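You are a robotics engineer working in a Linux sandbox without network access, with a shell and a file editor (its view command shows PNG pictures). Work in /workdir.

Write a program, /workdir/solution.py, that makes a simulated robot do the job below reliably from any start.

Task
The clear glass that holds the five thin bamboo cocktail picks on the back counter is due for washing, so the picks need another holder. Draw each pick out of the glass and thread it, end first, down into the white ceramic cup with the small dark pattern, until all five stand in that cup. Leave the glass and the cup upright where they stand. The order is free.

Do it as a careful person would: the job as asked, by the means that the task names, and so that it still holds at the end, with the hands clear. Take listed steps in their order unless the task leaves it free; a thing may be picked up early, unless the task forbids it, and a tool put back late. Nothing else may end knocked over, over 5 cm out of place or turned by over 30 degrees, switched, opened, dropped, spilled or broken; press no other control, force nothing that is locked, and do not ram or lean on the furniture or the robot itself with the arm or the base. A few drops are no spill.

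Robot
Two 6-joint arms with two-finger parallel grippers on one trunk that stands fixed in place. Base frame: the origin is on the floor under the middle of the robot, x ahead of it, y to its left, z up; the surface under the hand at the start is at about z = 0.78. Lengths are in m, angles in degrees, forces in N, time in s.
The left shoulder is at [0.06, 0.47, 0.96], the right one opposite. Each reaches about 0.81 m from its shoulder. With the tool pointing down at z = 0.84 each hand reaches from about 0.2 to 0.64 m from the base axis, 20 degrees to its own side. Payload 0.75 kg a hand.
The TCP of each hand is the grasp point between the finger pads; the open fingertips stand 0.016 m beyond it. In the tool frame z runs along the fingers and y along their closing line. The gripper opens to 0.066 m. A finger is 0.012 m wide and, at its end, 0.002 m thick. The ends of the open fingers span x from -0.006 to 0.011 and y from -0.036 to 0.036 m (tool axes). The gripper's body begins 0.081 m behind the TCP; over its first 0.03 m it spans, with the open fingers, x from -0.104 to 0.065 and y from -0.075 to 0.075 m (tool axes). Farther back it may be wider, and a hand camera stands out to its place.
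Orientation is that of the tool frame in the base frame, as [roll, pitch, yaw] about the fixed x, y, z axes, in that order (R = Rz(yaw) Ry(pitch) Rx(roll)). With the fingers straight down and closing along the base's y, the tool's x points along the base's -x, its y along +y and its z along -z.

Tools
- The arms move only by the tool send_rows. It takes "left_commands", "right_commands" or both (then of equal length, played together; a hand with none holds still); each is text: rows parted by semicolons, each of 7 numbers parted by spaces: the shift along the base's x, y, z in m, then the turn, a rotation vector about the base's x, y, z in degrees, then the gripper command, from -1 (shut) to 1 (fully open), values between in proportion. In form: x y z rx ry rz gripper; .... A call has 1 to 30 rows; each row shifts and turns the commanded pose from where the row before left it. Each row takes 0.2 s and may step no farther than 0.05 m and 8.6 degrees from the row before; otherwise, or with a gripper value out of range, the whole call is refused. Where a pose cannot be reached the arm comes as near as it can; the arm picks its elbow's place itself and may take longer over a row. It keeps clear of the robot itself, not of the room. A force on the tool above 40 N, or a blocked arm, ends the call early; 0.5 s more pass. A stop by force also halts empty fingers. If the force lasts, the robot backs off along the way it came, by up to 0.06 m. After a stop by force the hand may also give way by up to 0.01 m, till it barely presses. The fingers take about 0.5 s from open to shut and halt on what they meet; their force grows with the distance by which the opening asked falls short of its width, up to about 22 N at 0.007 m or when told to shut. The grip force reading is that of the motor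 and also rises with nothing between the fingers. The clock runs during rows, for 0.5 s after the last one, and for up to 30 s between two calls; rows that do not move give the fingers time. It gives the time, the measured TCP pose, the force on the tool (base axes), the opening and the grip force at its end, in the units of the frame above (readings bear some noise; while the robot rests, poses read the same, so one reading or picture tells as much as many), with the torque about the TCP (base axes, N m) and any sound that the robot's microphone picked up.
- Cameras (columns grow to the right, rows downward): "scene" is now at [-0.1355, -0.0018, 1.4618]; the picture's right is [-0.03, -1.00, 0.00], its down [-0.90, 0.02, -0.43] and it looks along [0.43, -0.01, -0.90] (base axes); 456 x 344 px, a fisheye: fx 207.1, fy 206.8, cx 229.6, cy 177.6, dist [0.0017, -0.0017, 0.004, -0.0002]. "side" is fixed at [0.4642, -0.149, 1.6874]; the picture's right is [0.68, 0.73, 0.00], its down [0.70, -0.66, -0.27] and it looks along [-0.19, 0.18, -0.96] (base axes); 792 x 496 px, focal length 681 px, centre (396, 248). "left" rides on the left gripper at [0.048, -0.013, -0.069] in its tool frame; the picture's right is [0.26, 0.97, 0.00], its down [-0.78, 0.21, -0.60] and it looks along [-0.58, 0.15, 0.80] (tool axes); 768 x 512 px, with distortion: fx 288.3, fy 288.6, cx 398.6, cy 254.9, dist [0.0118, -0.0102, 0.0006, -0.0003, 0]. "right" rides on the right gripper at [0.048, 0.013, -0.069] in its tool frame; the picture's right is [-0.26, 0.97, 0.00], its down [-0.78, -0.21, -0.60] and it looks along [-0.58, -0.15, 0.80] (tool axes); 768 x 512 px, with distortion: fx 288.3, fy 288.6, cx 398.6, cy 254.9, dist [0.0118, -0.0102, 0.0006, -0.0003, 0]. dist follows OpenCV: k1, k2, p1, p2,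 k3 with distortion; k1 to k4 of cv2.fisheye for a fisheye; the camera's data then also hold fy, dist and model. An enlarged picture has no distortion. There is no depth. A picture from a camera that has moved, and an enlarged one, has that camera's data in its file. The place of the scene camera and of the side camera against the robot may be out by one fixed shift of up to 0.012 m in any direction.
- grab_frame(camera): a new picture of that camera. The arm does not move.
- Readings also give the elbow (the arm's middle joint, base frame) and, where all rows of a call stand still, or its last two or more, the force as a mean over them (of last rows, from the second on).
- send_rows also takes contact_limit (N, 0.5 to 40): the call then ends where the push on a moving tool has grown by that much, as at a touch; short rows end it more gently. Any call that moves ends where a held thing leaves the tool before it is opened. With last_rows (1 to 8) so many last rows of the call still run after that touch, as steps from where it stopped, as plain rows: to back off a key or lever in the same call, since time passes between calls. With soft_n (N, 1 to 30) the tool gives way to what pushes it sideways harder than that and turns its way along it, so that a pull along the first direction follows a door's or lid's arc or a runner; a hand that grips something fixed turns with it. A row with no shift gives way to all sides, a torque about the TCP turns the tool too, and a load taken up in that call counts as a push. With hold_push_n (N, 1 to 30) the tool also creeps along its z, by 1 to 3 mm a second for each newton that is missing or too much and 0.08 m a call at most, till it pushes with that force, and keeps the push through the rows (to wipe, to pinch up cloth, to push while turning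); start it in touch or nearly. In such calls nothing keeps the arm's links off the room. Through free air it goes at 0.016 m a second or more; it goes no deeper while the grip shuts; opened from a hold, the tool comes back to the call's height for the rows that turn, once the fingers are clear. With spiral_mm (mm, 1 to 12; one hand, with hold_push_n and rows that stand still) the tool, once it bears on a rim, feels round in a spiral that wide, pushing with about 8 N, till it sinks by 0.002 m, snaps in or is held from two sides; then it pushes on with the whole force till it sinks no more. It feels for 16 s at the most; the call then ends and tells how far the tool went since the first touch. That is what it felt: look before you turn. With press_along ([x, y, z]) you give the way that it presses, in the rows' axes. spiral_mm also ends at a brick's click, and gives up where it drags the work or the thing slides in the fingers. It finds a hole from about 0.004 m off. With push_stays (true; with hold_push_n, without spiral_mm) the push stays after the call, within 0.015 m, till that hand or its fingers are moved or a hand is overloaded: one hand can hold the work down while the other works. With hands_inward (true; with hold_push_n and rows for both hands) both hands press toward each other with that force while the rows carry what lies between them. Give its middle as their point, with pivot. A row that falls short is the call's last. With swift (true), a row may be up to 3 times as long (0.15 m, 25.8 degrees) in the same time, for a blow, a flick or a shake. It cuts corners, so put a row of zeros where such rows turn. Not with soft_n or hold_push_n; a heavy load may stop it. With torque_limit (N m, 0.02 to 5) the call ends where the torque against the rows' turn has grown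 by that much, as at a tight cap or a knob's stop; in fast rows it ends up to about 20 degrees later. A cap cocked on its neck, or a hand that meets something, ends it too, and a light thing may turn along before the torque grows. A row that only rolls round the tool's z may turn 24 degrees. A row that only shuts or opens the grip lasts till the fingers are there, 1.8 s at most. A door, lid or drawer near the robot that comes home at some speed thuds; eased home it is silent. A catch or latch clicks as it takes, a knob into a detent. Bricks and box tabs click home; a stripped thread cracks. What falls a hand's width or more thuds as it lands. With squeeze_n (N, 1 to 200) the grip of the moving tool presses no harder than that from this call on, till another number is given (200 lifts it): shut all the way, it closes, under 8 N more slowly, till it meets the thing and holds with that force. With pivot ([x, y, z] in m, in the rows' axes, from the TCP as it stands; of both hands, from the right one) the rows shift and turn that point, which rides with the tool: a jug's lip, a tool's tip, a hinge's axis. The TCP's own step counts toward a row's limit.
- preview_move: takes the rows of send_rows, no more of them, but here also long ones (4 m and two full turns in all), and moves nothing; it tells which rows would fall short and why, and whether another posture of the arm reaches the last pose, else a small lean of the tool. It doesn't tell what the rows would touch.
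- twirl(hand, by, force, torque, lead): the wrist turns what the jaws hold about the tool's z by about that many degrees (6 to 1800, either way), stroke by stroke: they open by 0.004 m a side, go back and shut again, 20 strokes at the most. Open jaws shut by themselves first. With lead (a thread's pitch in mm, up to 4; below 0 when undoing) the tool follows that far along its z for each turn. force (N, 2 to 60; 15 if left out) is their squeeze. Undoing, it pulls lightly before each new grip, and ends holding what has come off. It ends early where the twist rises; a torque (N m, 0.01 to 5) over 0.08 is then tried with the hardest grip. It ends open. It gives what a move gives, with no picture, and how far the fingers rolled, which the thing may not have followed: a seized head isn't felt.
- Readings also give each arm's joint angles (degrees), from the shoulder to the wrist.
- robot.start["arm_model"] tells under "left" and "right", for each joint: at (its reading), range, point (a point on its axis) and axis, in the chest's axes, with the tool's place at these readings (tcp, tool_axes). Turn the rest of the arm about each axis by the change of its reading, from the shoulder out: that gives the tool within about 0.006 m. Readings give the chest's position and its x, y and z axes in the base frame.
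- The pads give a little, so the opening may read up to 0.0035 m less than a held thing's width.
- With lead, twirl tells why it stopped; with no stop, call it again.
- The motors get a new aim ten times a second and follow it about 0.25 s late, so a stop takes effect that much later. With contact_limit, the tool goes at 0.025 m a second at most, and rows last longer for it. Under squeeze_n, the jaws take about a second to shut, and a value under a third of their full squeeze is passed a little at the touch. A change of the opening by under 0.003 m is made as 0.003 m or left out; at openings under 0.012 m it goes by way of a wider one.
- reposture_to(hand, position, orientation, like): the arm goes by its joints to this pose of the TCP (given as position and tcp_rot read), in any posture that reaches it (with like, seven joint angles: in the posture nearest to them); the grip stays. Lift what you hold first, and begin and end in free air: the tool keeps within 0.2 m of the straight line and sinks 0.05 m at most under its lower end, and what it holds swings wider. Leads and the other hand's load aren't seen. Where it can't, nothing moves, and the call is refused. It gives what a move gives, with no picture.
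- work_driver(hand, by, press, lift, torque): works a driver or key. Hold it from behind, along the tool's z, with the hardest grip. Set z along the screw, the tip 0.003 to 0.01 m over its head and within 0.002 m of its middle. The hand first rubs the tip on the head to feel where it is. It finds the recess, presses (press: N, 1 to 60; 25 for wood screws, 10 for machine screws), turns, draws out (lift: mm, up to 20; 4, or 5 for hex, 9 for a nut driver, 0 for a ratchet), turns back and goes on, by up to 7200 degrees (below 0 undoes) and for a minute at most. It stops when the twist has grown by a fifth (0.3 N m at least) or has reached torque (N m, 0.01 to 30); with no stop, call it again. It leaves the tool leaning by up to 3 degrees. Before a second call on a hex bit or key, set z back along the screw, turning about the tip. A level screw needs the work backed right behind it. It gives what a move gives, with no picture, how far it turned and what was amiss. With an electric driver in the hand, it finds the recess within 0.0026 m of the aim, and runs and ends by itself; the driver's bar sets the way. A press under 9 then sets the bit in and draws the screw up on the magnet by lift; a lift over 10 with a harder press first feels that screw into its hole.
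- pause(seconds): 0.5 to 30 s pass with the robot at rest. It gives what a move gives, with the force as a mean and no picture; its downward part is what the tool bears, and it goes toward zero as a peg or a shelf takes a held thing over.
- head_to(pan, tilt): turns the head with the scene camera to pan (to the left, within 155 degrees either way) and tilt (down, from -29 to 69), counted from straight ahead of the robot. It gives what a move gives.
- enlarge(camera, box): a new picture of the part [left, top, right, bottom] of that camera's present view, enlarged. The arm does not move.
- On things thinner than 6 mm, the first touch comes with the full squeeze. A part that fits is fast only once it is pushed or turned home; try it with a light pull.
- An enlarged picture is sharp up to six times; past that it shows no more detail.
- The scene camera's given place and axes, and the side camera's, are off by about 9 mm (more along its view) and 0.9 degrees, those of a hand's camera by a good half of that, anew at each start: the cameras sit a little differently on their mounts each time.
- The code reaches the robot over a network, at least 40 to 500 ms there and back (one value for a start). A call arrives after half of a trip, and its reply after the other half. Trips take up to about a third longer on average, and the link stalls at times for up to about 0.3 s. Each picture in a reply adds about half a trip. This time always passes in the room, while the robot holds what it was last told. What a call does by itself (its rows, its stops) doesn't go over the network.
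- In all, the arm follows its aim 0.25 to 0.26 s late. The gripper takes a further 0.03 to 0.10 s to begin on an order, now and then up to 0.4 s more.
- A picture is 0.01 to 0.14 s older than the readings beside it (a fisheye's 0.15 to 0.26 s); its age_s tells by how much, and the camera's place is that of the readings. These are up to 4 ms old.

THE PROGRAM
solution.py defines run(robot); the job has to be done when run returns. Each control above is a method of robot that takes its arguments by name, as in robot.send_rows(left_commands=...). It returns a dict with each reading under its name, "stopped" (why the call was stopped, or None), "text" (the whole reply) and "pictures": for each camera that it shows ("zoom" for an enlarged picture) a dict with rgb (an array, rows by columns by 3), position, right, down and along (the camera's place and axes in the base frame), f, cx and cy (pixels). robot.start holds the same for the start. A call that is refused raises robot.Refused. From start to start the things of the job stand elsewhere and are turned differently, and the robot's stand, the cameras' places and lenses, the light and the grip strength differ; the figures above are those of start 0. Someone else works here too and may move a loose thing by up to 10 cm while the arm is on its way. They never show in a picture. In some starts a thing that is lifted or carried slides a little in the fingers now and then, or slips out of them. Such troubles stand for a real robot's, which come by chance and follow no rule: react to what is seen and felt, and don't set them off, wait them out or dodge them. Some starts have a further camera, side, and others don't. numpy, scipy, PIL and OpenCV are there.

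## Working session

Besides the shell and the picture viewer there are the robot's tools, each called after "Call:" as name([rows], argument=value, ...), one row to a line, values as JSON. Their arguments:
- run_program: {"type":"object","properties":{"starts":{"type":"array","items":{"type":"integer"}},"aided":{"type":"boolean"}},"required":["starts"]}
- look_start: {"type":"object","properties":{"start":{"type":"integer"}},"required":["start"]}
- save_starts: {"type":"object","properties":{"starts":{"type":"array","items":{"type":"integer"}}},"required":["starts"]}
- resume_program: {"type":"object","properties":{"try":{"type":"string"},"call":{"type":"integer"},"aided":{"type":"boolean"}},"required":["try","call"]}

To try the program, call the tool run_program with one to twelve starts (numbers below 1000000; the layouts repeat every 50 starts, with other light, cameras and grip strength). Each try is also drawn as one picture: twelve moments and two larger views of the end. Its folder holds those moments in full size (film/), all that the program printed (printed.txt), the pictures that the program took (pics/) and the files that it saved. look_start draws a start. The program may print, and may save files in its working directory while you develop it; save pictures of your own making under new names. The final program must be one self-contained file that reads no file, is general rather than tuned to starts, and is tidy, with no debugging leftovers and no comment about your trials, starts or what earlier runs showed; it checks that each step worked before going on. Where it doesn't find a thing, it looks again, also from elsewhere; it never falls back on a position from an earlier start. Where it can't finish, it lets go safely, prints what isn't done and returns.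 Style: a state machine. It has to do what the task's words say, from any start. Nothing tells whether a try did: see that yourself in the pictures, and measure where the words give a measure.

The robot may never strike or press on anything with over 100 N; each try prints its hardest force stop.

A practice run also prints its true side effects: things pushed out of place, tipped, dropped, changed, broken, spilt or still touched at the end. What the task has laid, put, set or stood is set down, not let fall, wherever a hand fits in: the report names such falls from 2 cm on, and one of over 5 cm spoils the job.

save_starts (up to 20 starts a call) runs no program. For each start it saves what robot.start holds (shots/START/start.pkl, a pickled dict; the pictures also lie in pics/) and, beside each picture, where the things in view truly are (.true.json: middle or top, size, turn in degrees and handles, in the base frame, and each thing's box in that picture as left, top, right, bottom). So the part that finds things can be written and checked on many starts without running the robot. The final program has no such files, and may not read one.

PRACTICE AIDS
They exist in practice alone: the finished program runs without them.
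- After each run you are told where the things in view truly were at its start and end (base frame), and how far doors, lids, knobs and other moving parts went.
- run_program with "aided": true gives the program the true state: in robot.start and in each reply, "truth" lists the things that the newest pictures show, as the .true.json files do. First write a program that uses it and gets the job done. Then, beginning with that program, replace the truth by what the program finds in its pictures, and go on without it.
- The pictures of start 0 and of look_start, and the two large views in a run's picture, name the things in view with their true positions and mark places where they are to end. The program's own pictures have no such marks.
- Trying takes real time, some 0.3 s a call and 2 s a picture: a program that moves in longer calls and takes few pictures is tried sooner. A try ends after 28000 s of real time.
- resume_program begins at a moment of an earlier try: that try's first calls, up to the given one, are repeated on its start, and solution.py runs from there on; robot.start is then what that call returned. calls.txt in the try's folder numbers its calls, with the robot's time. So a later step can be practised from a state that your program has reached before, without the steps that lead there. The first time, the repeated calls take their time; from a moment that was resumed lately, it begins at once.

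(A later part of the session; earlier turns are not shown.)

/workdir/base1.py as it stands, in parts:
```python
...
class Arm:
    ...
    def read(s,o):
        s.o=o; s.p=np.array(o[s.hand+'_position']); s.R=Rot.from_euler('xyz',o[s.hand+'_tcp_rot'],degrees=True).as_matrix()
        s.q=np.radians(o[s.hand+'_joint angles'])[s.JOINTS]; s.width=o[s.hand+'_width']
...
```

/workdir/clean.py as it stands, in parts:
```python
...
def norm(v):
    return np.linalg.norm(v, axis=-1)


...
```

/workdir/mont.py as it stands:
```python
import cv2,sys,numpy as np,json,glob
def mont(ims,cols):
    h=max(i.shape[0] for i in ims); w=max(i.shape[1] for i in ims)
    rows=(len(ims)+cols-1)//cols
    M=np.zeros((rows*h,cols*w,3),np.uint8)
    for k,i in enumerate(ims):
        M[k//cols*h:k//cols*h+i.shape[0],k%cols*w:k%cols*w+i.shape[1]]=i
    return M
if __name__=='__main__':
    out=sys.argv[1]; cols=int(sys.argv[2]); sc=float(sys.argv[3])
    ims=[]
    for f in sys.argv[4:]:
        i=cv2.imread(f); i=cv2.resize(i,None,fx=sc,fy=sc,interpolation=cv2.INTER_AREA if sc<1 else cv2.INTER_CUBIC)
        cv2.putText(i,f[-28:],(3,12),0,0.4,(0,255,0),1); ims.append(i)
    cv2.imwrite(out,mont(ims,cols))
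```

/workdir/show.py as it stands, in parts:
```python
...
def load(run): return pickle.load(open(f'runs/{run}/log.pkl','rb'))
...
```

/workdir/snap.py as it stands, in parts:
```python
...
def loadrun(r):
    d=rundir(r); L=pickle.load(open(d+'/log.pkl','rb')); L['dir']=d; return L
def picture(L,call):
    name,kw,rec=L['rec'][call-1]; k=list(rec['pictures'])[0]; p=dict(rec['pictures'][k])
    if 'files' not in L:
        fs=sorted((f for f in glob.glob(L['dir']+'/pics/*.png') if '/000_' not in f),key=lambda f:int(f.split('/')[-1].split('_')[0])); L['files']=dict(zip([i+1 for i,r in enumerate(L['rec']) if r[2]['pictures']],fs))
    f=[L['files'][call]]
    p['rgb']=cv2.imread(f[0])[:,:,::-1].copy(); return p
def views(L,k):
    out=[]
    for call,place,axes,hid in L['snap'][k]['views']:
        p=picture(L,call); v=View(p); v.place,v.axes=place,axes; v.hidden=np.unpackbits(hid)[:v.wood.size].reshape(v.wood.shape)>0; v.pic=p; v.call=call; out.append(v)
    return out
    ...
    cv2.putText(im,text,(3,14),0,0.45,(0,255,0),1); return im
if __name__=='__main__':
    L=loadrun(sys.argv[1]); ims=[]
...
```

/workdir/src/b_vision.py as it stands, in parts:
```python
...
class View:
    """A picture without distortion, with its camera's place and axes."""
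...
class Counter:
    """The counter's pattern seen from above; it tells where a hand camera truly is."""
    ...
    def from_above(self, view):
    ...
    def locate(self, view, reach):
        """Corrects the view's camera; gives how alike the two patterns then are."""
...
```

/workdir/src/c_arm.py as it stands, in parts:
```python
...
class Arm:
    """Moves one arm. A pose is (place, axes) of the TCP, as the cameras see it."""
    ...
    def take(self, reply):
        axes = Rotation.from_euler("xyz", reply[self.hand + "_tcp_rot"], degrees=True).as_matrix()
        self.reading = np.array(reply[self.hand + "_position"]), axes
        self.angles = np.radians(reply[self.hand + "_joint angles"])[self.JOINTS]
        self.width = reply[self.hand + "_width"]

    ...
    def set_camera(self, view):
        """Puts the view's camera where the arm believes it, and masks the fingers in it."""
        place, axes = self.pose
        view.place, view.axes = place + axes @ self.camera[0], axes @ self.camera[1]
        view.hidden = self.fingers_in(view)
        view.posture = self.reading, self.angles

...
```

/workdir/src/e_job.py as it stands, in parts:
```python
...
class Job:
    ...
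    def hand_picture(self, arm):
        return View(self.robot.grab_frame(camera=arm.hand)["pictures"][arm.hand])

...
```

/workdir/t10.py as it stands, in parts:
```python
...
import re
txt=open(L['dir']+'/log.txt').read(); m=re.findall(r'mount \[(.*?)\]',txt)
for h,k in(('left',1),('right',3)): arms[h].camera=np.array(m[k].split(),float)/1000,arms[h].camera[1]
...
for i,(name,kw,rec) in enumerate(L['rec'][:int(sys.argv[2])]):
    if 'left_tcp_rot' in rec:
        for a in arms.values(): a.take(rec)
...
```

Call:
run_program(starts=[2,21,1,3], aided=true)

```text
start 2: the program ran to its end; ended at 270 s after 167 calls; force stops 0; side effects: none; picture: runs/009_start2/film.png
truly, at the start (base frame, m): bamboo pick middle [0.349, 0.01, 0.858], turned 116.0 degrees; patterned cup middle [0.352, 0.103, 0.832], turned 175.0 degrees; bamboo pick middle [0.371, 0.01, 0.858], turned 65.0 degrees; bamboo pick middle [0.385, -0.007, 0.858], turned 13.0 degrees; bamboo pick middle [0.38, -0.029, 0.858], turned -38.0 degrees; bamboo pick middle [0.36, -0.039, 0.858], turned -90.0 degrees; garnish jar middle [0.36, -0.218, 0.842], turned 60.0 degrees; water glass middle [0.36, -0.013, 0.833], turned -90.0 degrees; garnish jar middle [0.37, -0.345, 0.837], turned 80.0 degrees; syrup squeeze bottle middle [0.5, -0.282, 0.897], turned -90.0 degrees; chopping board middle [0.37, 0.42, 0.786], turned -89.0 degrees; rocks glass middle [0.59, 0.305, 0.824], turned -90.0 degrees; garnish jar middle [0.38, -0.424, 0.835], turned -90.0 degrees; rolled towel middle [0.36, 0.5, 0.814], turned -76.0 degrees; rocks glass middle [0.59, 0.395, 0.824], turned -90.0 degrees
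truly, at the end (base frame, m): bamboo pick middle [0.37, 0.084, 0.856], turned 130.0 degrees; patterned cup middle [0.352, 0.103, 0.832], turned 175.0 degrees; bamboo pick middle [0.365, 0.127, 0.856], turned 132.0 degrees; bamboo pick middle [0.358, 0.077, 0.855], turned 35.0 degrees; bamboo pick middle [0.326, 0.088, 0.856], turned -51.0 degrees; bamboo pick middle [0.331, 0.121, 0.856], turned -51.0 degrees; garnish jar middle [0.37, -0.345, 0.837], turned 80.0 degrees; garnish jar middle [0.38, -0.424, 0.835], turned -90.0 degrees; garnish jar middle [0.36, -0.218, 0.842], turned 60.0 degrees; syrup squeeze bottle middle [0.5, -0.282, 0.897], turned -90.0 degrees; garnish jar middle [0.372, -0.516, 0.83], turned 120.0 degrees; chopping board middle [0.37, 0.42, 0.786], turned -89.0 degrees; rolled towel middle [0.36, 0.5, 0.814], turned -76.0 degrees; garnish jar middle [0.56, -0.424, 0.88], turned 160.0 degrees; rocks glass middle [0.59, 0.305, 0.824], turned -90.0 degrees; rocks glass middle [0.59, 0.395, 0.824], turned -90.0 degrees
All 5 picks stand in the cup.
t=270 calls 167 set rec * * * * * fin

start 21: the program ran to its end; ended at 282 s after 180 calls; force stops 0; side effects: none; picture: runs/009_start21/film.png
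truly, at the start (base frame, m): bamboo pick middle [0.449, -0.09, 0.858], turned 116.0 degrees; patterned cup middle [0.523, -0.011, 0.832], turned 8.0 degrees; bamboo pick middle [0.471, -0.09, 0.858], turned 65.0 degrees; bamboo pick middle [0.485, -0.107, 0.858], turned 13.0 degrees; bamboo pick middle [0.48, -0.129, 0.858], turned -38.0 degrees; bamboo pick middle [0.46, -0.139, 0.858], turned -90.0 degrees; water glass middle [0.46, -0.113, 0.833], turned -90.0 degrees; garnish jar middle [0.46, -0.318, 0.842], turned 60.0 degrees; garnish jar middle [0.47, -0.445, 0.837], turned 80.0 degrees; syrup squeeze bottle middle [0.6, -0.382, 0.897], turned -90.0 degrees; chopping board middle [0.47, 0.32, 0.786], turned -89.0 degrees
truly, at the end (base frame, m): bamboo pick middle [0.528, 0.019, 0.856], turned 154.0 degrees; patterned cup middle [0.523, -0.011, 0.832], turned 8.0 degrees; bamboo pick middle [0.507, -0.034, 0.857], turned 54.0 degrees; bamboo pick middle [0.507, 0.017, 0.857], turned 49.0 degrees; bamboo pick middle [0.543, -0.011, 0.851], turned -60.0 degrees; bamboo pick middle [0.493, -0.013, 0.857], turned -136.0 degrees; garnish jar middle [0.46, -0.318, 0.842], turned 60.0 degrees; garnish jar middle [0.47, -0.445, 0.837], turned 80.0 degrees; rolled towel middle [0.46, 0.4, 0.814], turned -76.0 degrees; garnish jar middle [0.48, -0.524, 0.835], turned -90.0 degrees; chopping board middle [0.47, 0.32, 0.786], turned -89.0 degrees; syrup squeeze bottle middle [0.6, -0.382, 0.897], turned -90.0 degrees; water glass middle [0.461, -0.112, 0.833], turned -90.0 degrees; garnish jar middle [0.472, -0.616, 0.83], turned 120.0 degrees
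All 5 picks stand in the cup.
t=282 calls 180 set rec cho app sur rec * * * * * fin

start 1: the program ran to its end; ended at 301 s after 157 calls; force stops 0; side effects: none; picture: runs/009_start1/film.png
truly, at the start (base frame, m): bamboo pick middle [0.449, -0.04, 0.858], turned 116.0 degrees; patterned cup middle [0.406, 0.036, 0.832], turned -89.0 degrees; bamboo pick middle [0.471, -0.04, 0.858], turned 65.0 degrees; bamboo pick middle [0.485, -0.057, 0.858], turned 13.0 degrees; bamboo pick middle [0.48, -0.079, 0.858], turned -38.0 degrees; bamboo pick middle [0.46, -0.089, 0.858], turned -90.0 degrees; garnish jar middle [0.46, -0.268, 0.842], turned 60.0 degrees; water glass middle [0.46, -0.063, 0.833], turned -90.0 degrees; garnish jar middle [0.47, -0.395, 0.837], turned 80.0 degrees; syrup squeeze bottle middle [0.6, -0.332, 0.897], turned -90.0 degrees
truly, at the end (base frame, m): bamboo pick middle [0.386, 0.057, 0.857], turned 131.0 degrees; patterned cup middle [0.406, 0.036, 0.832], turned -89.0 degrees; bamboo pick middle [0.401, 0.031, 0.847], turned 49.0 degrees; bamboo pick middle [0.43, 0.025, 0.856], turned 65.0 degrees; bamboo pick middle [0.379, 0.022, 0.857], turned -45.0 degrees; bamboo pick middle [0.424, 0.014, 0.856], turned -125.0 degrees; garnish jar middle [0.46, -0.268, 0.842], turned 60.0 degrees; garnish jar middle [0.47, -0.395, 0.837], turned 80.0 degrees; garnish jar middle [0.48, -0.474, 0.835], turned -90.0 degrees; rolled towel middle [0.46, 0.45, 0.814], turned -76.0 degrees; chopping board middle [0.47, 0.37, 0.786], turned -89.0 degrees; syrup squeeze bottle middle [0.6, -0.332, 0.897], turned -90.0 degrees; garnish jar middle [0.472, -0.566, 0.83], turned 120.0 degrees; water glass middle [0.461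, -0.063, 0.833], turned -90.0 degrees; garnish jar middle [0.66, -0.474, 0.88], turned 160.0 degrees
All 5 picks stand in the cup.
t=300 calls 157 set rec * * * * * fin

start 3: the program ran to its end; ended at 273 s after 163 calls; force stops 0; side effects: none; picture: runs/009_start3/film.png
truly, at the start (base frame, m): bamboo pick middle [0.349, 0.01, 0.858], turned 116.0 degrees; patterned cup middle [0.277, 0.109, 0.832], turned -88.0 degrees; bamboo pick middle [0.371, 0.01, 0.858], turned 65.0 degrees; bamboo pick middle [0.385, -0.007, 0.858], turned 13.0 degrees; bamboo pick middle [0.38, -0.029, 0.858], turned -38.0 degrees; bamboo pick middle [0.36, -0.039, 0.858], turned -90.0 degrees; garnish jar middle [0.36, -0.218, 0.842], turned 60.0 degrees; water glass middle [0.36, -0.013, 0.833], turned -90.0 degrees; garnish jar middle [0.37, -0.345, 0.837], turned 80.0 degrees; syrup squeeze bottle middle [0.5, -0.282, 0.897], turned -90.0 degrees; garnish jar middle [0.38, -0.424, 0.835], turned -90.0 degrees
truly, at the end (base frame, m): bamboo pick middle [0.294, 0.088, 0.857], turned 121.0 degrees; patterned cup middle [0.277, 0.109, 0.832], turned -88.0 degrees; bamboo pick middle [0.249, 0.103, 0.856], turned 72.0 degrees; bamboo pick middle [0.303, 0.1, 0.856], turned 66.0 degrees; bamboo pick middle [0.253, 0.094, 0.856], turned -71.0 degrees; bamboo pick middle [0.276, 0.082, 0.856], turned -111.0 degrees; garnish jar middle [0.37, -0.345, 0.837], turned 80.0 degrees; garnish jar middle [0.38, -0.424, 0.835], turned -90.0 degrees; garnish jar middle [0.36, -0.218, 0.842], turned 60.0 degrees; syrup squeeze bottle middle [0.5, -0.282, 0.897], turned -90.0 degrees; rolled towel middle [0.36, 0.5, 0.814], turned -76.0 degrees; garnish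 jar middle [0.372, -0.516, 0.83], turned 120.0 degrees; chopping board middle [0.37, 0.42, 0.786], turned -89.0 degrees; garnish jar middle [0.56, -0.424, 0.88], turned 160.0 degrees; rocks glass middle [0.59, 0.395, 0.824], turned -90.0 degrees; garnish jar middle [0.57, -0.547, 0.882], turned 180.0 degrees
All 5 picks stand in the cup.
t=272 calls 163 set rec * * * * * fin
```

```bash
cd /workdir && cat > dig.py <<'E'
# compact digest of runs: python3 dig.py 009 [v]
import sys,re,glob,pickle,numpy as np
def truth(T,name): return [t for t in T if t['name']==name]
for d in sorted(glob.glob('runs/%s*'%sys.argv[1]),key=lambda d:(d[:8],int(d.split('start')[-1].split('_')[0]))):
    try: txt=open(d+'/log.txt').read(); L=pickle.load(open(d+'/log.pkl','rb'))
    except Exception as e: print(d,'no log'); continue
    f=lambda s:np.array(s.split(),float)
    fits=[(m[0]=='True',max(map(float,m[1].split(','))),m[2]) for m in re.findall(r'locate \w+ (\w+) \[(.*?)\].*innov ?(.*)',txt)]
    inn=[float(x[2].split('/')[0]) for x in fits[4:] if x[0]]
    held=[np.linalg.norm(f(x)) for x in re.findall(r'held \[(.*?)\]',txt)]
    rel=[f(x) for x in re.findall(r'release .*foot \[(.*?)\]',txt)]
    S=[s['extra'] for s in L['snap'] if s['tag']=='survey' and s['extra']]
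    line='%s unloc %d/%d innov<%.1f looks %d bad %d held %s relz %s r<%.0f'%(d[5:],sum(not x[0] for x in fits),len(fits),max(inn or [0]),txt.count('   target'),txt.count('target False'),','.join('%.0f'%h for h in held),','.join('%.0f'%(r[2]-788) for r in rel),max([np.hypot(*r[:2]) for r in rel] or [0]))
    if S:
        T0=L['start']['truth']; T1=S[-1]; allT=[T0]+[r[2]['truth'] for r in L['rec'] if r[2].get('truth')]
        mv=[]
        for n in('water glass','patterned cup'):
            c=[np.array(truth(T,n)[0]['centre']) for T in allT if truth(T,n)]; mv.append(np.linalg.norm(c[-1]-c[0])*1000)
        g=np.array([truth(T,'water glass')[0]['centre'] for T in allT if truth(T,'water glass')][-1]); gt=[t.get('tilt',0) for T in S for t in truth(T,'bamboo pick') if np.hypot(*(np.array(t['centre'])-g)[:2])<0.04]
        line+=' | moved g%.0f c%.0f gtilt<%.0f tilts %s'%(*mv,max(gt or [0]),sorted(int(t.get('tilt',0)) for t in truth(T1,'bamboo pick')))
    line+=' n=%s'%''.join(str(len(s['picks'])) for s in L['snap'] if s['tag']=='survey')
    ev=re.findall(r'STOPPED.*',txt)+['%d moveFalse'%txt.count('move False')]*(txt.count('move False')>0)+['CRASH']*('Traceback' in txt)
    print(line,*[e[:70] for e in ev[:4]])
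E
python3 dig.py 009; grep -A22 -m1 "^CHOOSE" runs/009_start21/log.txt | cut -c1-170
```

```text
009_start1 unloc 0/45 innov<10.5 looks 16 bad 0 held 7,2,4,4,2 relz 7,7,-2,5,3 r<16 | moved g1 c0 gtilt<8 tilts [7, 8, 12, 14, 34] n=555555
009_start2 unloc 0/50 innov<2.4 looks 21 bad 0 held 2,3,0,6,7 relz 4,8,8,4,3 r<18 | moved g1 c0 gtilt<8 tilts [9, 11, 11, 13, 16] n=555555
009_start3 unloc 1/48 innov<4.3 looks 19 bad 0 held 3,2,8,3,3 relz 4,7,7,10,5 r<19 | moved g1 c0 gtilt<8 tilts [9, 9, 10, 12, 13] n=555555
009_start21 unloc 8/53 innov<8.0 looks 18 bad 1 held 12,24,14,10,15,5,1 relz 5,2,3,6,2 r<16 | moved g1 c0 gtilt<8 tilts [5, 6, 7, 10, 26] n=5555555
CHOOSE
  chose right top[ 492 -142  927] tilt 6 az -32 depth 0.014 inhand 17 misalign 10 yaw 17 clear 8.8
   cpu 0.0
APPROACH
   #16 t32 right move True [0.486, -0.145, 1.03] lean 14 err [-0.9  2.3 -6.7] [-0.5 -0.2  0.2] sag [-0.4  0.4  0.3  0.7 -0.2 -0.7] w 0.0176
   #17 t34 right move True [0.486, -0.145, 0.957] lean 14 err [-3.3 -0.4 -4.6] [-0.4  0.5 -0. ] sag [-0.3  0.3  0.8  0.6 -0.3 -0.5] w 0.0176
   #18 locate right True [0.39] off [ 13.4 -13.1  -1. ] twist [-1.1  0.7  2.8] innov 4.8/0.6
   support 3 7 snap 1
   target False top[ 491 -141  928] tilt 4 az -44 miss [-3.   3.7 36.4]
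   cpu 0.4
SURVEY
   #19 t36 right move True [0.476, -0.157, 1.03] lean 14 err [ 1.1  1.5 -1.5] [0.1 0.  0.2] sag [-0.3  0.6  0.7  0.7 -0.4 -0.7] w 0.0176
   #20 t38 right move True [0.461, -0.17, 1.051] lean 12 err [ 1.3 -0.4  1.6] [ 0.1  0.8 -0.2] sag [-0.5  1.  -0.2  1.   0.3 -0.6] w 0.0655
   #21 locate right True [0.34, 0.34, 0.34] off [ 12.4 -12.9  -0.2] twist [-1.1  0.6  3. ] innov 8.0/0.7
   #22 t42 right move True [0.493, -0.078, 1.044] lean 20 err [-2.5  0.3  0.5] [-0.   0.3  0.1] sag [-0.4  0.8 -0.   1.2  0.5 -0.6] w 0.0655
   #23 locate right True [0.35] off [ 14.2 -13.2  -0.4] twist [-1.8  0.4  2.8] innov 2.9/0.6
   #24 t45 right move True [0.32, -0.36, 1.1] lean 12 err [-0.7 -1.4  6.8] [ 0.2 -1.2 -0.1] sag [-0.4  0.3 -0.3  1.   0.6 -0.6] w 0.0655
   #25 t48 left move True [0.405, -0.054, 1.034] lean 25 err [-7.5 -4.8 -9.5] [ 0.2 -0.2 -0.5] sag [-0.5 -0.1 -0.1  1.2  0.4 -0.8] w 0.0659
   #26 locate left True [0.48] off [ 12.5 -15.6  -0.1] twist [-0.3 -1.1  1.9] innov 1.2/0.2
   #27 t50 left move True [0.474, 0.036, 1.041] lean 21 err [  1.6  -0.9 -10.5] [0.7 0.4 0.3] sag [-0.5  0.5 -0.   1.   0.2 -0.7] w 0.0659
   #28 locate left True [0.39] off [ 12.8 -15.2  -0.5] twist [ 0.2 -1.1  2.1] innov 0.5/0.1
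   #29 t53 left move True [0.32, 0.36, 1.1] lean 12 err [-2.3  3.9  8.1] [-0.6 -0.2  0.1] sag [-1.2  0.1 -0.6  1.4  1.1 -1.2] w 0.0659
   cpu 2.9
```

View /workdir/runs/009_start1/film.png

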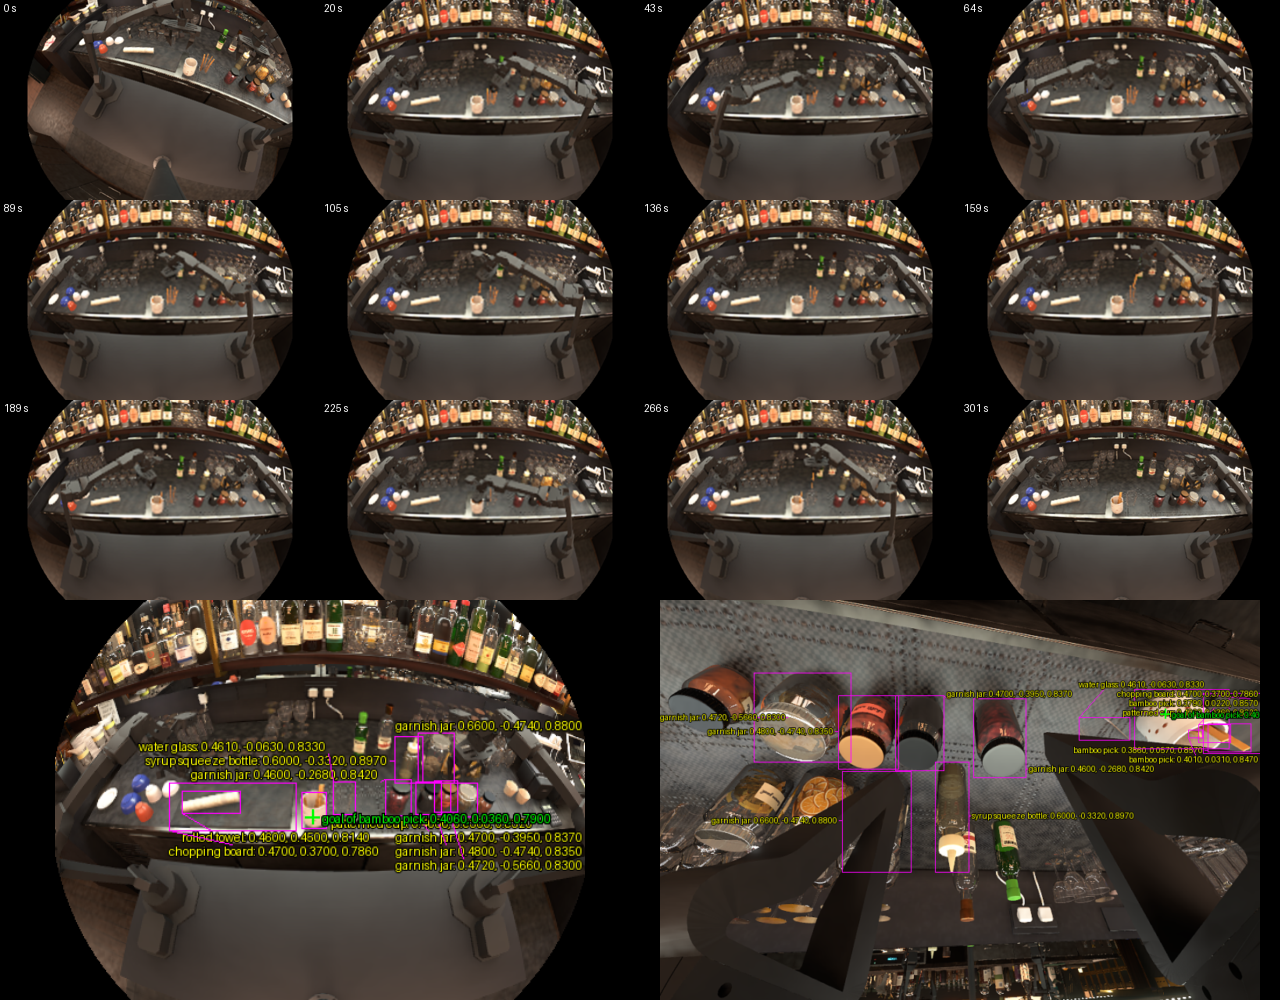

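```bash
cd /workdir && grep -E "locate|mount|held|release|chose|goal|truth" runs/009_start21/log.txt | sed -E "s/twist.*innov/innov/; s/\('bambo', //g" | cut -c1-150 | head -75; echo; grep -E "locate.*innov ([3-9]|10)|mount|held|release|chose|truth" runs/009_start1/log.txt | sed -E "s/twist.*innov/innov/; s/\('bambo', //g" | cut -c1-170
```

```text
   mount [ 43.7  -6.6 -66.4]
   #6 locate left True [0.06, 0.41] off [ 12.4 -13.2  -0. ] innov 18.2/2.0
   mount [ 43.7  -6.6 -66.4]
   #8 locate left True [0.41] off [ 12.  -13.6  -0.6] innov 3.0/0.3
   mount [ 49.9  10.2 -69.6]
   #11 locate right True [0.02, 0.33, 0.37] off [13.  -6.8 -7.6] innov 16.6/3.2
   mount [ 49.6  10.2 -69. ]
   #13 locate right True [0.44] off [ 12.5 -11.1  -2.2] innov 9.0/1.1
   truth [[449, -90, 858], 7), ('patte', [523, -11, 832], 0), [471, -90, 858], 7), [485, -107, 858], 7), [480, -129, 858], 7), [460, -139, 858], 8), (
  chose right top[ 492 -142  927] tilt 6 az -32 depth 0.014 inhand 17 misalign 10 yaw 17 clear 8.8
   #18 locate right True [0.39] off [ 13.4 -13.1  -1. ] innov 4.8/0.6
   #21 locate right True [0.34, 0.34, 0.34] off [ 12.4 -12.9  -0.2] innov 8.0/0.7
   #23 locate right True [0.35] off [ 14.2 -13.2  -0.4] innov 2.9/0.6
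   #26 locate left True [0.48] off [ 12.5 -15.6  -0.1] innov 1.2/0.2
   #28 locate left True [0.39] off [ 12.8 -15.2  -0.5] innov 0.5/0.1
   truth [[449, -90, 858], 7), ('patte', [523, -11, 832], 0), [471, -90, 858], 7), [485, -107, 858], 7), [480, -129, 858], 7), [460, -139, 858], 8), (
  chose right top[ 472 -160  927] tilt 7 az -90 depth 0.014 inhand 29 misalign 10 yaw 51 clear 9.8
   #33 locate right False [0.1] off [11.8 -8.1  0.7] innov 
   #35 locate right False [0.08] off [11.8 -8.2  0.7] innov 
   #37 locate right False [0.06] off [12.7 -7.4  0.6] innov 
   #39 locate right False [0.07] off [12.7 -7.4  0.5] innov 
   #41 locate right False [0.07] off [12.7 -7.5  0.5] innov 
   goal top[506  -7 932] tilt 6 az 150 foot [-13.    7.5] lean 32 clear 12.4
   #45 locate right True [0.5] off [ 14.5 -12.1  -0.6] innov 4.3/0.6
   held [-6.7 -4.7  8.2] [2.7 0.3 3.4] snap 8
   goal top[502 -22 932] tilt 6 az 180 foot [-15.   0.] lean 30 clear 13.1
   release top[501 -24 932] tilt 6 az -177 foot [-16.2   1.5 792.7]
   #53 locate right True [0.44] off [ 13.1 -13.7  -0.5] innov 3.7/0.2
   #55 locate right True [0.45] off [ 13.5 -13.7  -0.1] innov 1.0/0.1
   #58 locate left True [0.41] off [ 12.2 -15.7  -0.9] innov 1.0/0.1
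   #60 locate left True [0.4] off [ 12.2 -15.5  -1.2] innov 0.5/0.1
   truth [[449, -90, 858], 7), ('patte', [523, -11, 832], 0), [471, -90, 858], 7), [485, -107, 858], 7), [480, -129, 858], 7), [493, -13, 857], 6), ('
  chose right top[ 498 -146  927] tilt 6 az -43 depth 0.014 inhand 29 misalign 90 yaw 13 clear 10.9
   #65 locate right True [0.41] off [ 12.6 -12.1  -0.8] innov 2.7/0.3
   #67 locate right True [0.41] off [ 12.5 -12.3  -0.7] innov 0.7/0.1
   #69 locate right True [0.37] off [ 12.3 -12.   -0.7] innov 1.0/0.1
   goal top[548 -50 932] tilt 6 az -60 foot [  7.5 -13. ] lean 28 clear 12.5
   #73 locate right True [0.6] off [ 14.1 -13.7  -0.4] innov 1.8/0.3
   held [-9.9 -5.1 21.5] [ 7.2 -0.1 13.6] snap 13
   goal top[532 -53 932] tilt 6 az -90 foot [  0. -15.] lean 26 clear 27.7
   #76 locate right True [0.46] off [ 13.3 -12.9  -0.5] innov 0.7/0.1
   held [  8.9  -3.  -10.7] [-2.5  0.3 -5.4] snap 14
   goal top[543 -51 932] tilt 6 az -70 foot [  5.1 -14.1] lean 30 clear 16.1
   release top[541 -52 929] tilt 6 az -67 foot [  2.6 -13.7 790.3]
   #84 locate right True [0.45] off [ 13.5 -14.   -0.1] innov 2.0/0.1
   #86 locate right True [0.45] off [ 13.7 -13.8  -0.2] innov 0.5/0.1
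   #89 locate left True [0.4] off [ 12.  -15.7  -0.7] innov 0.3/0.1
   #91 locate left True [0.39] off [ 12.  -15.7  -1.1] innov 0.7/0.1
   truth [[449, -90, 858], 7), ('patte', [523, -11, 832], 0), [471, -90, 858], 7), [485, -107, 858], 7), [543, -11, 851], 26), [493, -13, 857], 6), ('
  chose right top[ 507 -118  926] tilt 9 az 4 depth 0.014 inhand 29 misalign 30 yaw 7 clear 7.6
   #96 locate right True [0.43] off [ 13.5 -13.7  -0.6] innov 0.3/0.1
   #98 locate right True [0.43] off [ 13.5 -13.5  -0.4] innov 0.7/0.0
   #100 locate right True [0.41] off [ 13.4 -13.4  -0.5] innov 0.3/0.1
   goal top[513   1 932] tilt 6 az 130 foot [-9.6 11.5] lean 27 clear 11.2
   #104 locate right True [0.44] off [ 14.  -12.9  -0.5] innov 0.5/0.2
   held [ 8.6 -1.5 -4.2] [-0.5  0.1  1. ] snap 19
   goal top[517   4 932] tilt 6 az 120 foot [-7.5 13. ] lean 31 clear 13.5
   release top[516   3 930] tilt 6 az 120 foot [ -8.7  12.  791.1]
   #112 locate right True [0.45] off [ 13.7 -14.   -0.4] innov 1.3/0.1
   #114 locate right True [0.44] off [ 13.8 -13.7  -0. ] innov 0.7/0.1
   #117 locate left True [0.4] off [ 12.  -15.8  -1. ] innov 0.6/0.1
   #119 locate left True [0.4] off [ 11.9 -15.6  -1.1] innov 0.5/0.1
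   truth [[449, -90, 858], 7), ('patte', [523, -11, 832], 0), [471, -90, 858], 7), [509, 15, 856], 9), [543, -11, 851], 26), [493, -13, 857], 6), ('wa
  chose left top[457 -95 927] tilt 6 az 121 depth 0.014 inhand 33 misalign 0 yaw 3 clear 9.6
   #124 locate left False [0.17] off [  9.8 -15.6   0.6] innov 
   #126 locate left False [0.17] off [  9.8 -15.6   0.6] innov 
   #128 locate left False [0.18] off [  9.7 -15.5   0.8] innov 
   goal top[548   5 932] tilt 6 az 60 foot [ 7.5 13. ] lean 33 clear 10.7
   #132 locate left True [0.58] off [ 11.3 -15.4   0.4] innov 0.6/0.1
   held [-5.6  3.2 13.6] [ 5.3 -0.1  7.3] snap 24
   goal top[543   7 932] tilt 6 az 70 foot [ 5.1 14.1] lean 30 clear 13.2
   #135 locate left True [0.56] off [ 11.7 -15.1  -0.6] innov 0.4/0.1
   held [-0.1 -0.1 -4.5] [-2.  -0.1 -3.5] snap 25
   goal top[543   7 932] tilt 6 az 70 foot [ 5.1 14.1] lean 30 clear 11.8
   release top[541   7 933] tilt 6 az 71 foot [  3.1  15.3 794.3]

   mount [ 41.9 -16.3 -71.9]
   mount [ 41.9 -16.3 -71.9]
   mount [ 50.   12.4 -75.9]
   #11 locate right True [0.0, 0.41] off [ 1.  -4.2  4.2] innov 6.0/3.3
   mount [ 49.7  12.7 -74.4]
   truth [[449, -40, 858], 7), ('patte', [406, 36, 832], 0), [471, -40, 858], 7), [485, -57, 858], 7), [480, -79, 858], 7), [460, -89, 858], 8), ('water', [460, -63, 833]
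  chose left top[455 -44 927] tilt 6 az 110 depth 0.014 inhand 21 misalign 0 yaw 6 clear 9.0
   #18 locate left True [0.44] off [ 9.3 -9.7  5.5] innov 3.0/0.3
   held [-4.4  1.6  4.8] [ 1.5 -0.1  2.7] snap 4
   release top[394  49 934] tilt 6 az 128 foot [-10.   12.1 795. ]
   #36 locate left True [0.37] off [10.6 -7.3  7.2] innov 3.3/0.5
   truth [[386, 57, 857], 7), ('patte', [406, 36, 832], 0), [471, -40, 858], 7), [485, -57, 858], 7), [480, -79, 858], 7), [460, -89, 858], 8), ('water', [460, -63, 833],
  chose right top[483 -45 927] tilt 6 az 69 depth 0.014 inhand 25 misalign 10 yaw 3 clear 8.3
   held [ 1.7 -0.  -0.8] [-0.2  0.   0.1] snap 9
   release top[394   4 934] tilt 6 az -129 foot [-11.2 -10.2 795. ]
   truth [[386, 56, 857], 7), ('patte', [406, 36, 832], 0), [401, 31, 847], 34), [485, -57, 858], 7), [480, -79, 858], 7), [460, -89, 858], 8), ('water', [460, -63, 833],
  chose right top[ 469 -111  927] tilt 7 az -96 depth 0.014 inhand 21 misalign 10 yaw 49 clear 8.7
   held [-3.5 -0.   1.4] [ 0.4 -0.  -0. ] snap 15
   release top[431   3 926] tilt 6 az -44 foot [  5.  -13.3 786.4]
   truth [[386, 57, 857], 7), ('patte', [406, 36, 832], 0), [401, 31, 847], 34), [485, -57, 858], 7), [480, -79, 858], 7), [424, 14, 856], 12), ('water', [460, -63, 833],
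  chose right top[496 -97 927] tilt 7 az -35 depth 0.014 inhand 17 misalign 80 yaw 11 clear 13.3
   #112 locate right True [0.39] off [ 5.5 -1.6  1.7] innov 10.5/1.0
   held [-3.6 -1.5  0.8] [ 0.4  0.2 -0.4] snap 20
   release top[385  16 932] tilt 6 az -160 foot [-14.3  -5.8 792.7]
   #120 locate right True [0.48] off [ 5.2 -6.   4.6] innov 5.8/0.2
   truth [[386, 57, 857], 7), ('patte', [406, 36, 832], 0), [401, 31, 847], 34), [486, -57, 858], 7), [379, 22, 857], 8), [424, 14, 856], 12), ('water', [460, -63, 833], 
  chose right top[504 -67 927] tilt 7 az 18 depth 0.014 inhand 29 misalign 10 yaw 28 clear 13.8
   held [ 2.  -0.  -0.4] [ 0.1 -0.   0.6] snap 25
   release top[443  31 930] tilt 6 az 11 foot [ 12.1   1.4 791.1]
   truth [[386, 57, 857], 7), ('patte', [406, 36, 832], 0), [401, 31, 847], 34), [430, 25, 856], 14), [379, 22, 857], 8), [424, 14, 856], 12), ('water', [461, -63, 833], 
```

```bash
cd /workdir && cat > t13.py <<'E'
from snap import *
import re
class R: pass
def replay(run,upto=1e9):
    """yields (call, arm, view) with arms set to the readings; counter from the levelled head"""
    L=loadrun(run); r=R(); r.start=L['start']; arms={h:Arm(r,h) for h in('left','right')}
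    txt=open(L['dir']+'/log.txt').read(); m=re.findall(r'mount \[(.*?)\]',txt)
    for h,k in(('left',1),('right',3)): arms[h].camera=np.array(m[k].split(),float)/1000,arms[h].camera[1]
    head=views(L,0)[-1]; h0=View(picture(L,4)); h0.place,h0.axes=head.place,head.axes; c=Counter(h0)
    for i,(name,kw,rec) in enumerate(L['rec']):
        if i>=upto: break
        if 'left_tcp_rot' in rec:
            for a in arms.values(): a.take(rec)
        if name=='grab_frame': yield i+1,arms[kw['camera']],View(picture(L,i+1)),c
if __name__=='__main__':
    ims=[]
    for call,a,v,c in replay('009_start21',22):
        if call in(11,21):
            a.set_camera(v); print(call,c.locate(v,0.06)); p,seen=c.from_above(v)
            if not ims: ims.append(np.clip(c.pattern*70+128,0,255).astype(np.uint8)[::-1,::-1])
            ims.append(np.clip(p*70+128,0,255).astype(np.uint8)[::-1,::-1])
    P=c.pattern[150:350,150:400]; ac=cv2.matchTemplate(P,P[16:-16,16:-16],cv2.TM_CCORR_NORMED); print((ac[8:25,8:25]*100).astype(int))
    cv2.imwrite('v/a.png',np.hstack(ims))
E
python3 t13.py
```

```text
11 0.30919880975938174
21 0.343772677301562
[[-11 -19 -25 -25 -20 -10   5  22  31  25   8  -8 -19 -23 -20 -15 -10]
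 [-17 -20 -20 -17 -14  -7   1  13  20  17   5  -6 -13 -15 -16 -16 -16]
 [-23 -20 -14  -9  -6  -4   0   6  11  10   2  -3  -6  -7 -10 -16 -21]
 [-25 -18  -9  -3  -1  -1   0   4   9   8   3   0   0  -2  -6 -15 -23]
 [-22 -15  -7  -1   0   1   4  11  17  15   8   3   1   0  -5 -12 -19]
 [-14 -11  -7  -3   0   4  13  27  35  31  18   6   0  -2  -5  -9 -11]
 [ -2  -5  -7  -6  -1   8  27  50  63  54  31  10   0  -5  -5  -3   0]
 [  8   0  -7  -9  -3  13  41  73  89  75  43  14  -2  -8  -6   0   9]
 [ 12   1  -7 -10  -4  15  47  83 100  83  47  15  -3 -10  -7   1  12]
 [  8   0  -7  -9  -3  13  43  75  89  73  41  12  -3  -9  -7   0   7]
 [ -1  -4  -6  -5  -1  11  32  55  64  51  28   9  -1  -5  -6  -5  -1]
 [-11  -8  -4  -1   1   8  20  33  38  29  15   5   1  -1  -5  -9 -12]
 [-20 -12  -3   1   3   5  10  17  19  13   6   2   2   0  -5 -14 -20]
 [-23 -14  -5   0   1   2   6  11  11   6   1   0   0  -1  -8 -17 -24]
 [-21 -15  -9  -5  -4   0   5  12  14   8   1  -3  -5  -8 -13 -18 -22]
 [-16 -15 -14 -13 -11  -4   8  20  23  16   3  -6 -12 -16 -19 -19 -17]
 [ -9 -14 -19 -21 -17  -6  11  28  34  24   6  -9 -19 -24 -24 -18 -11]]
```

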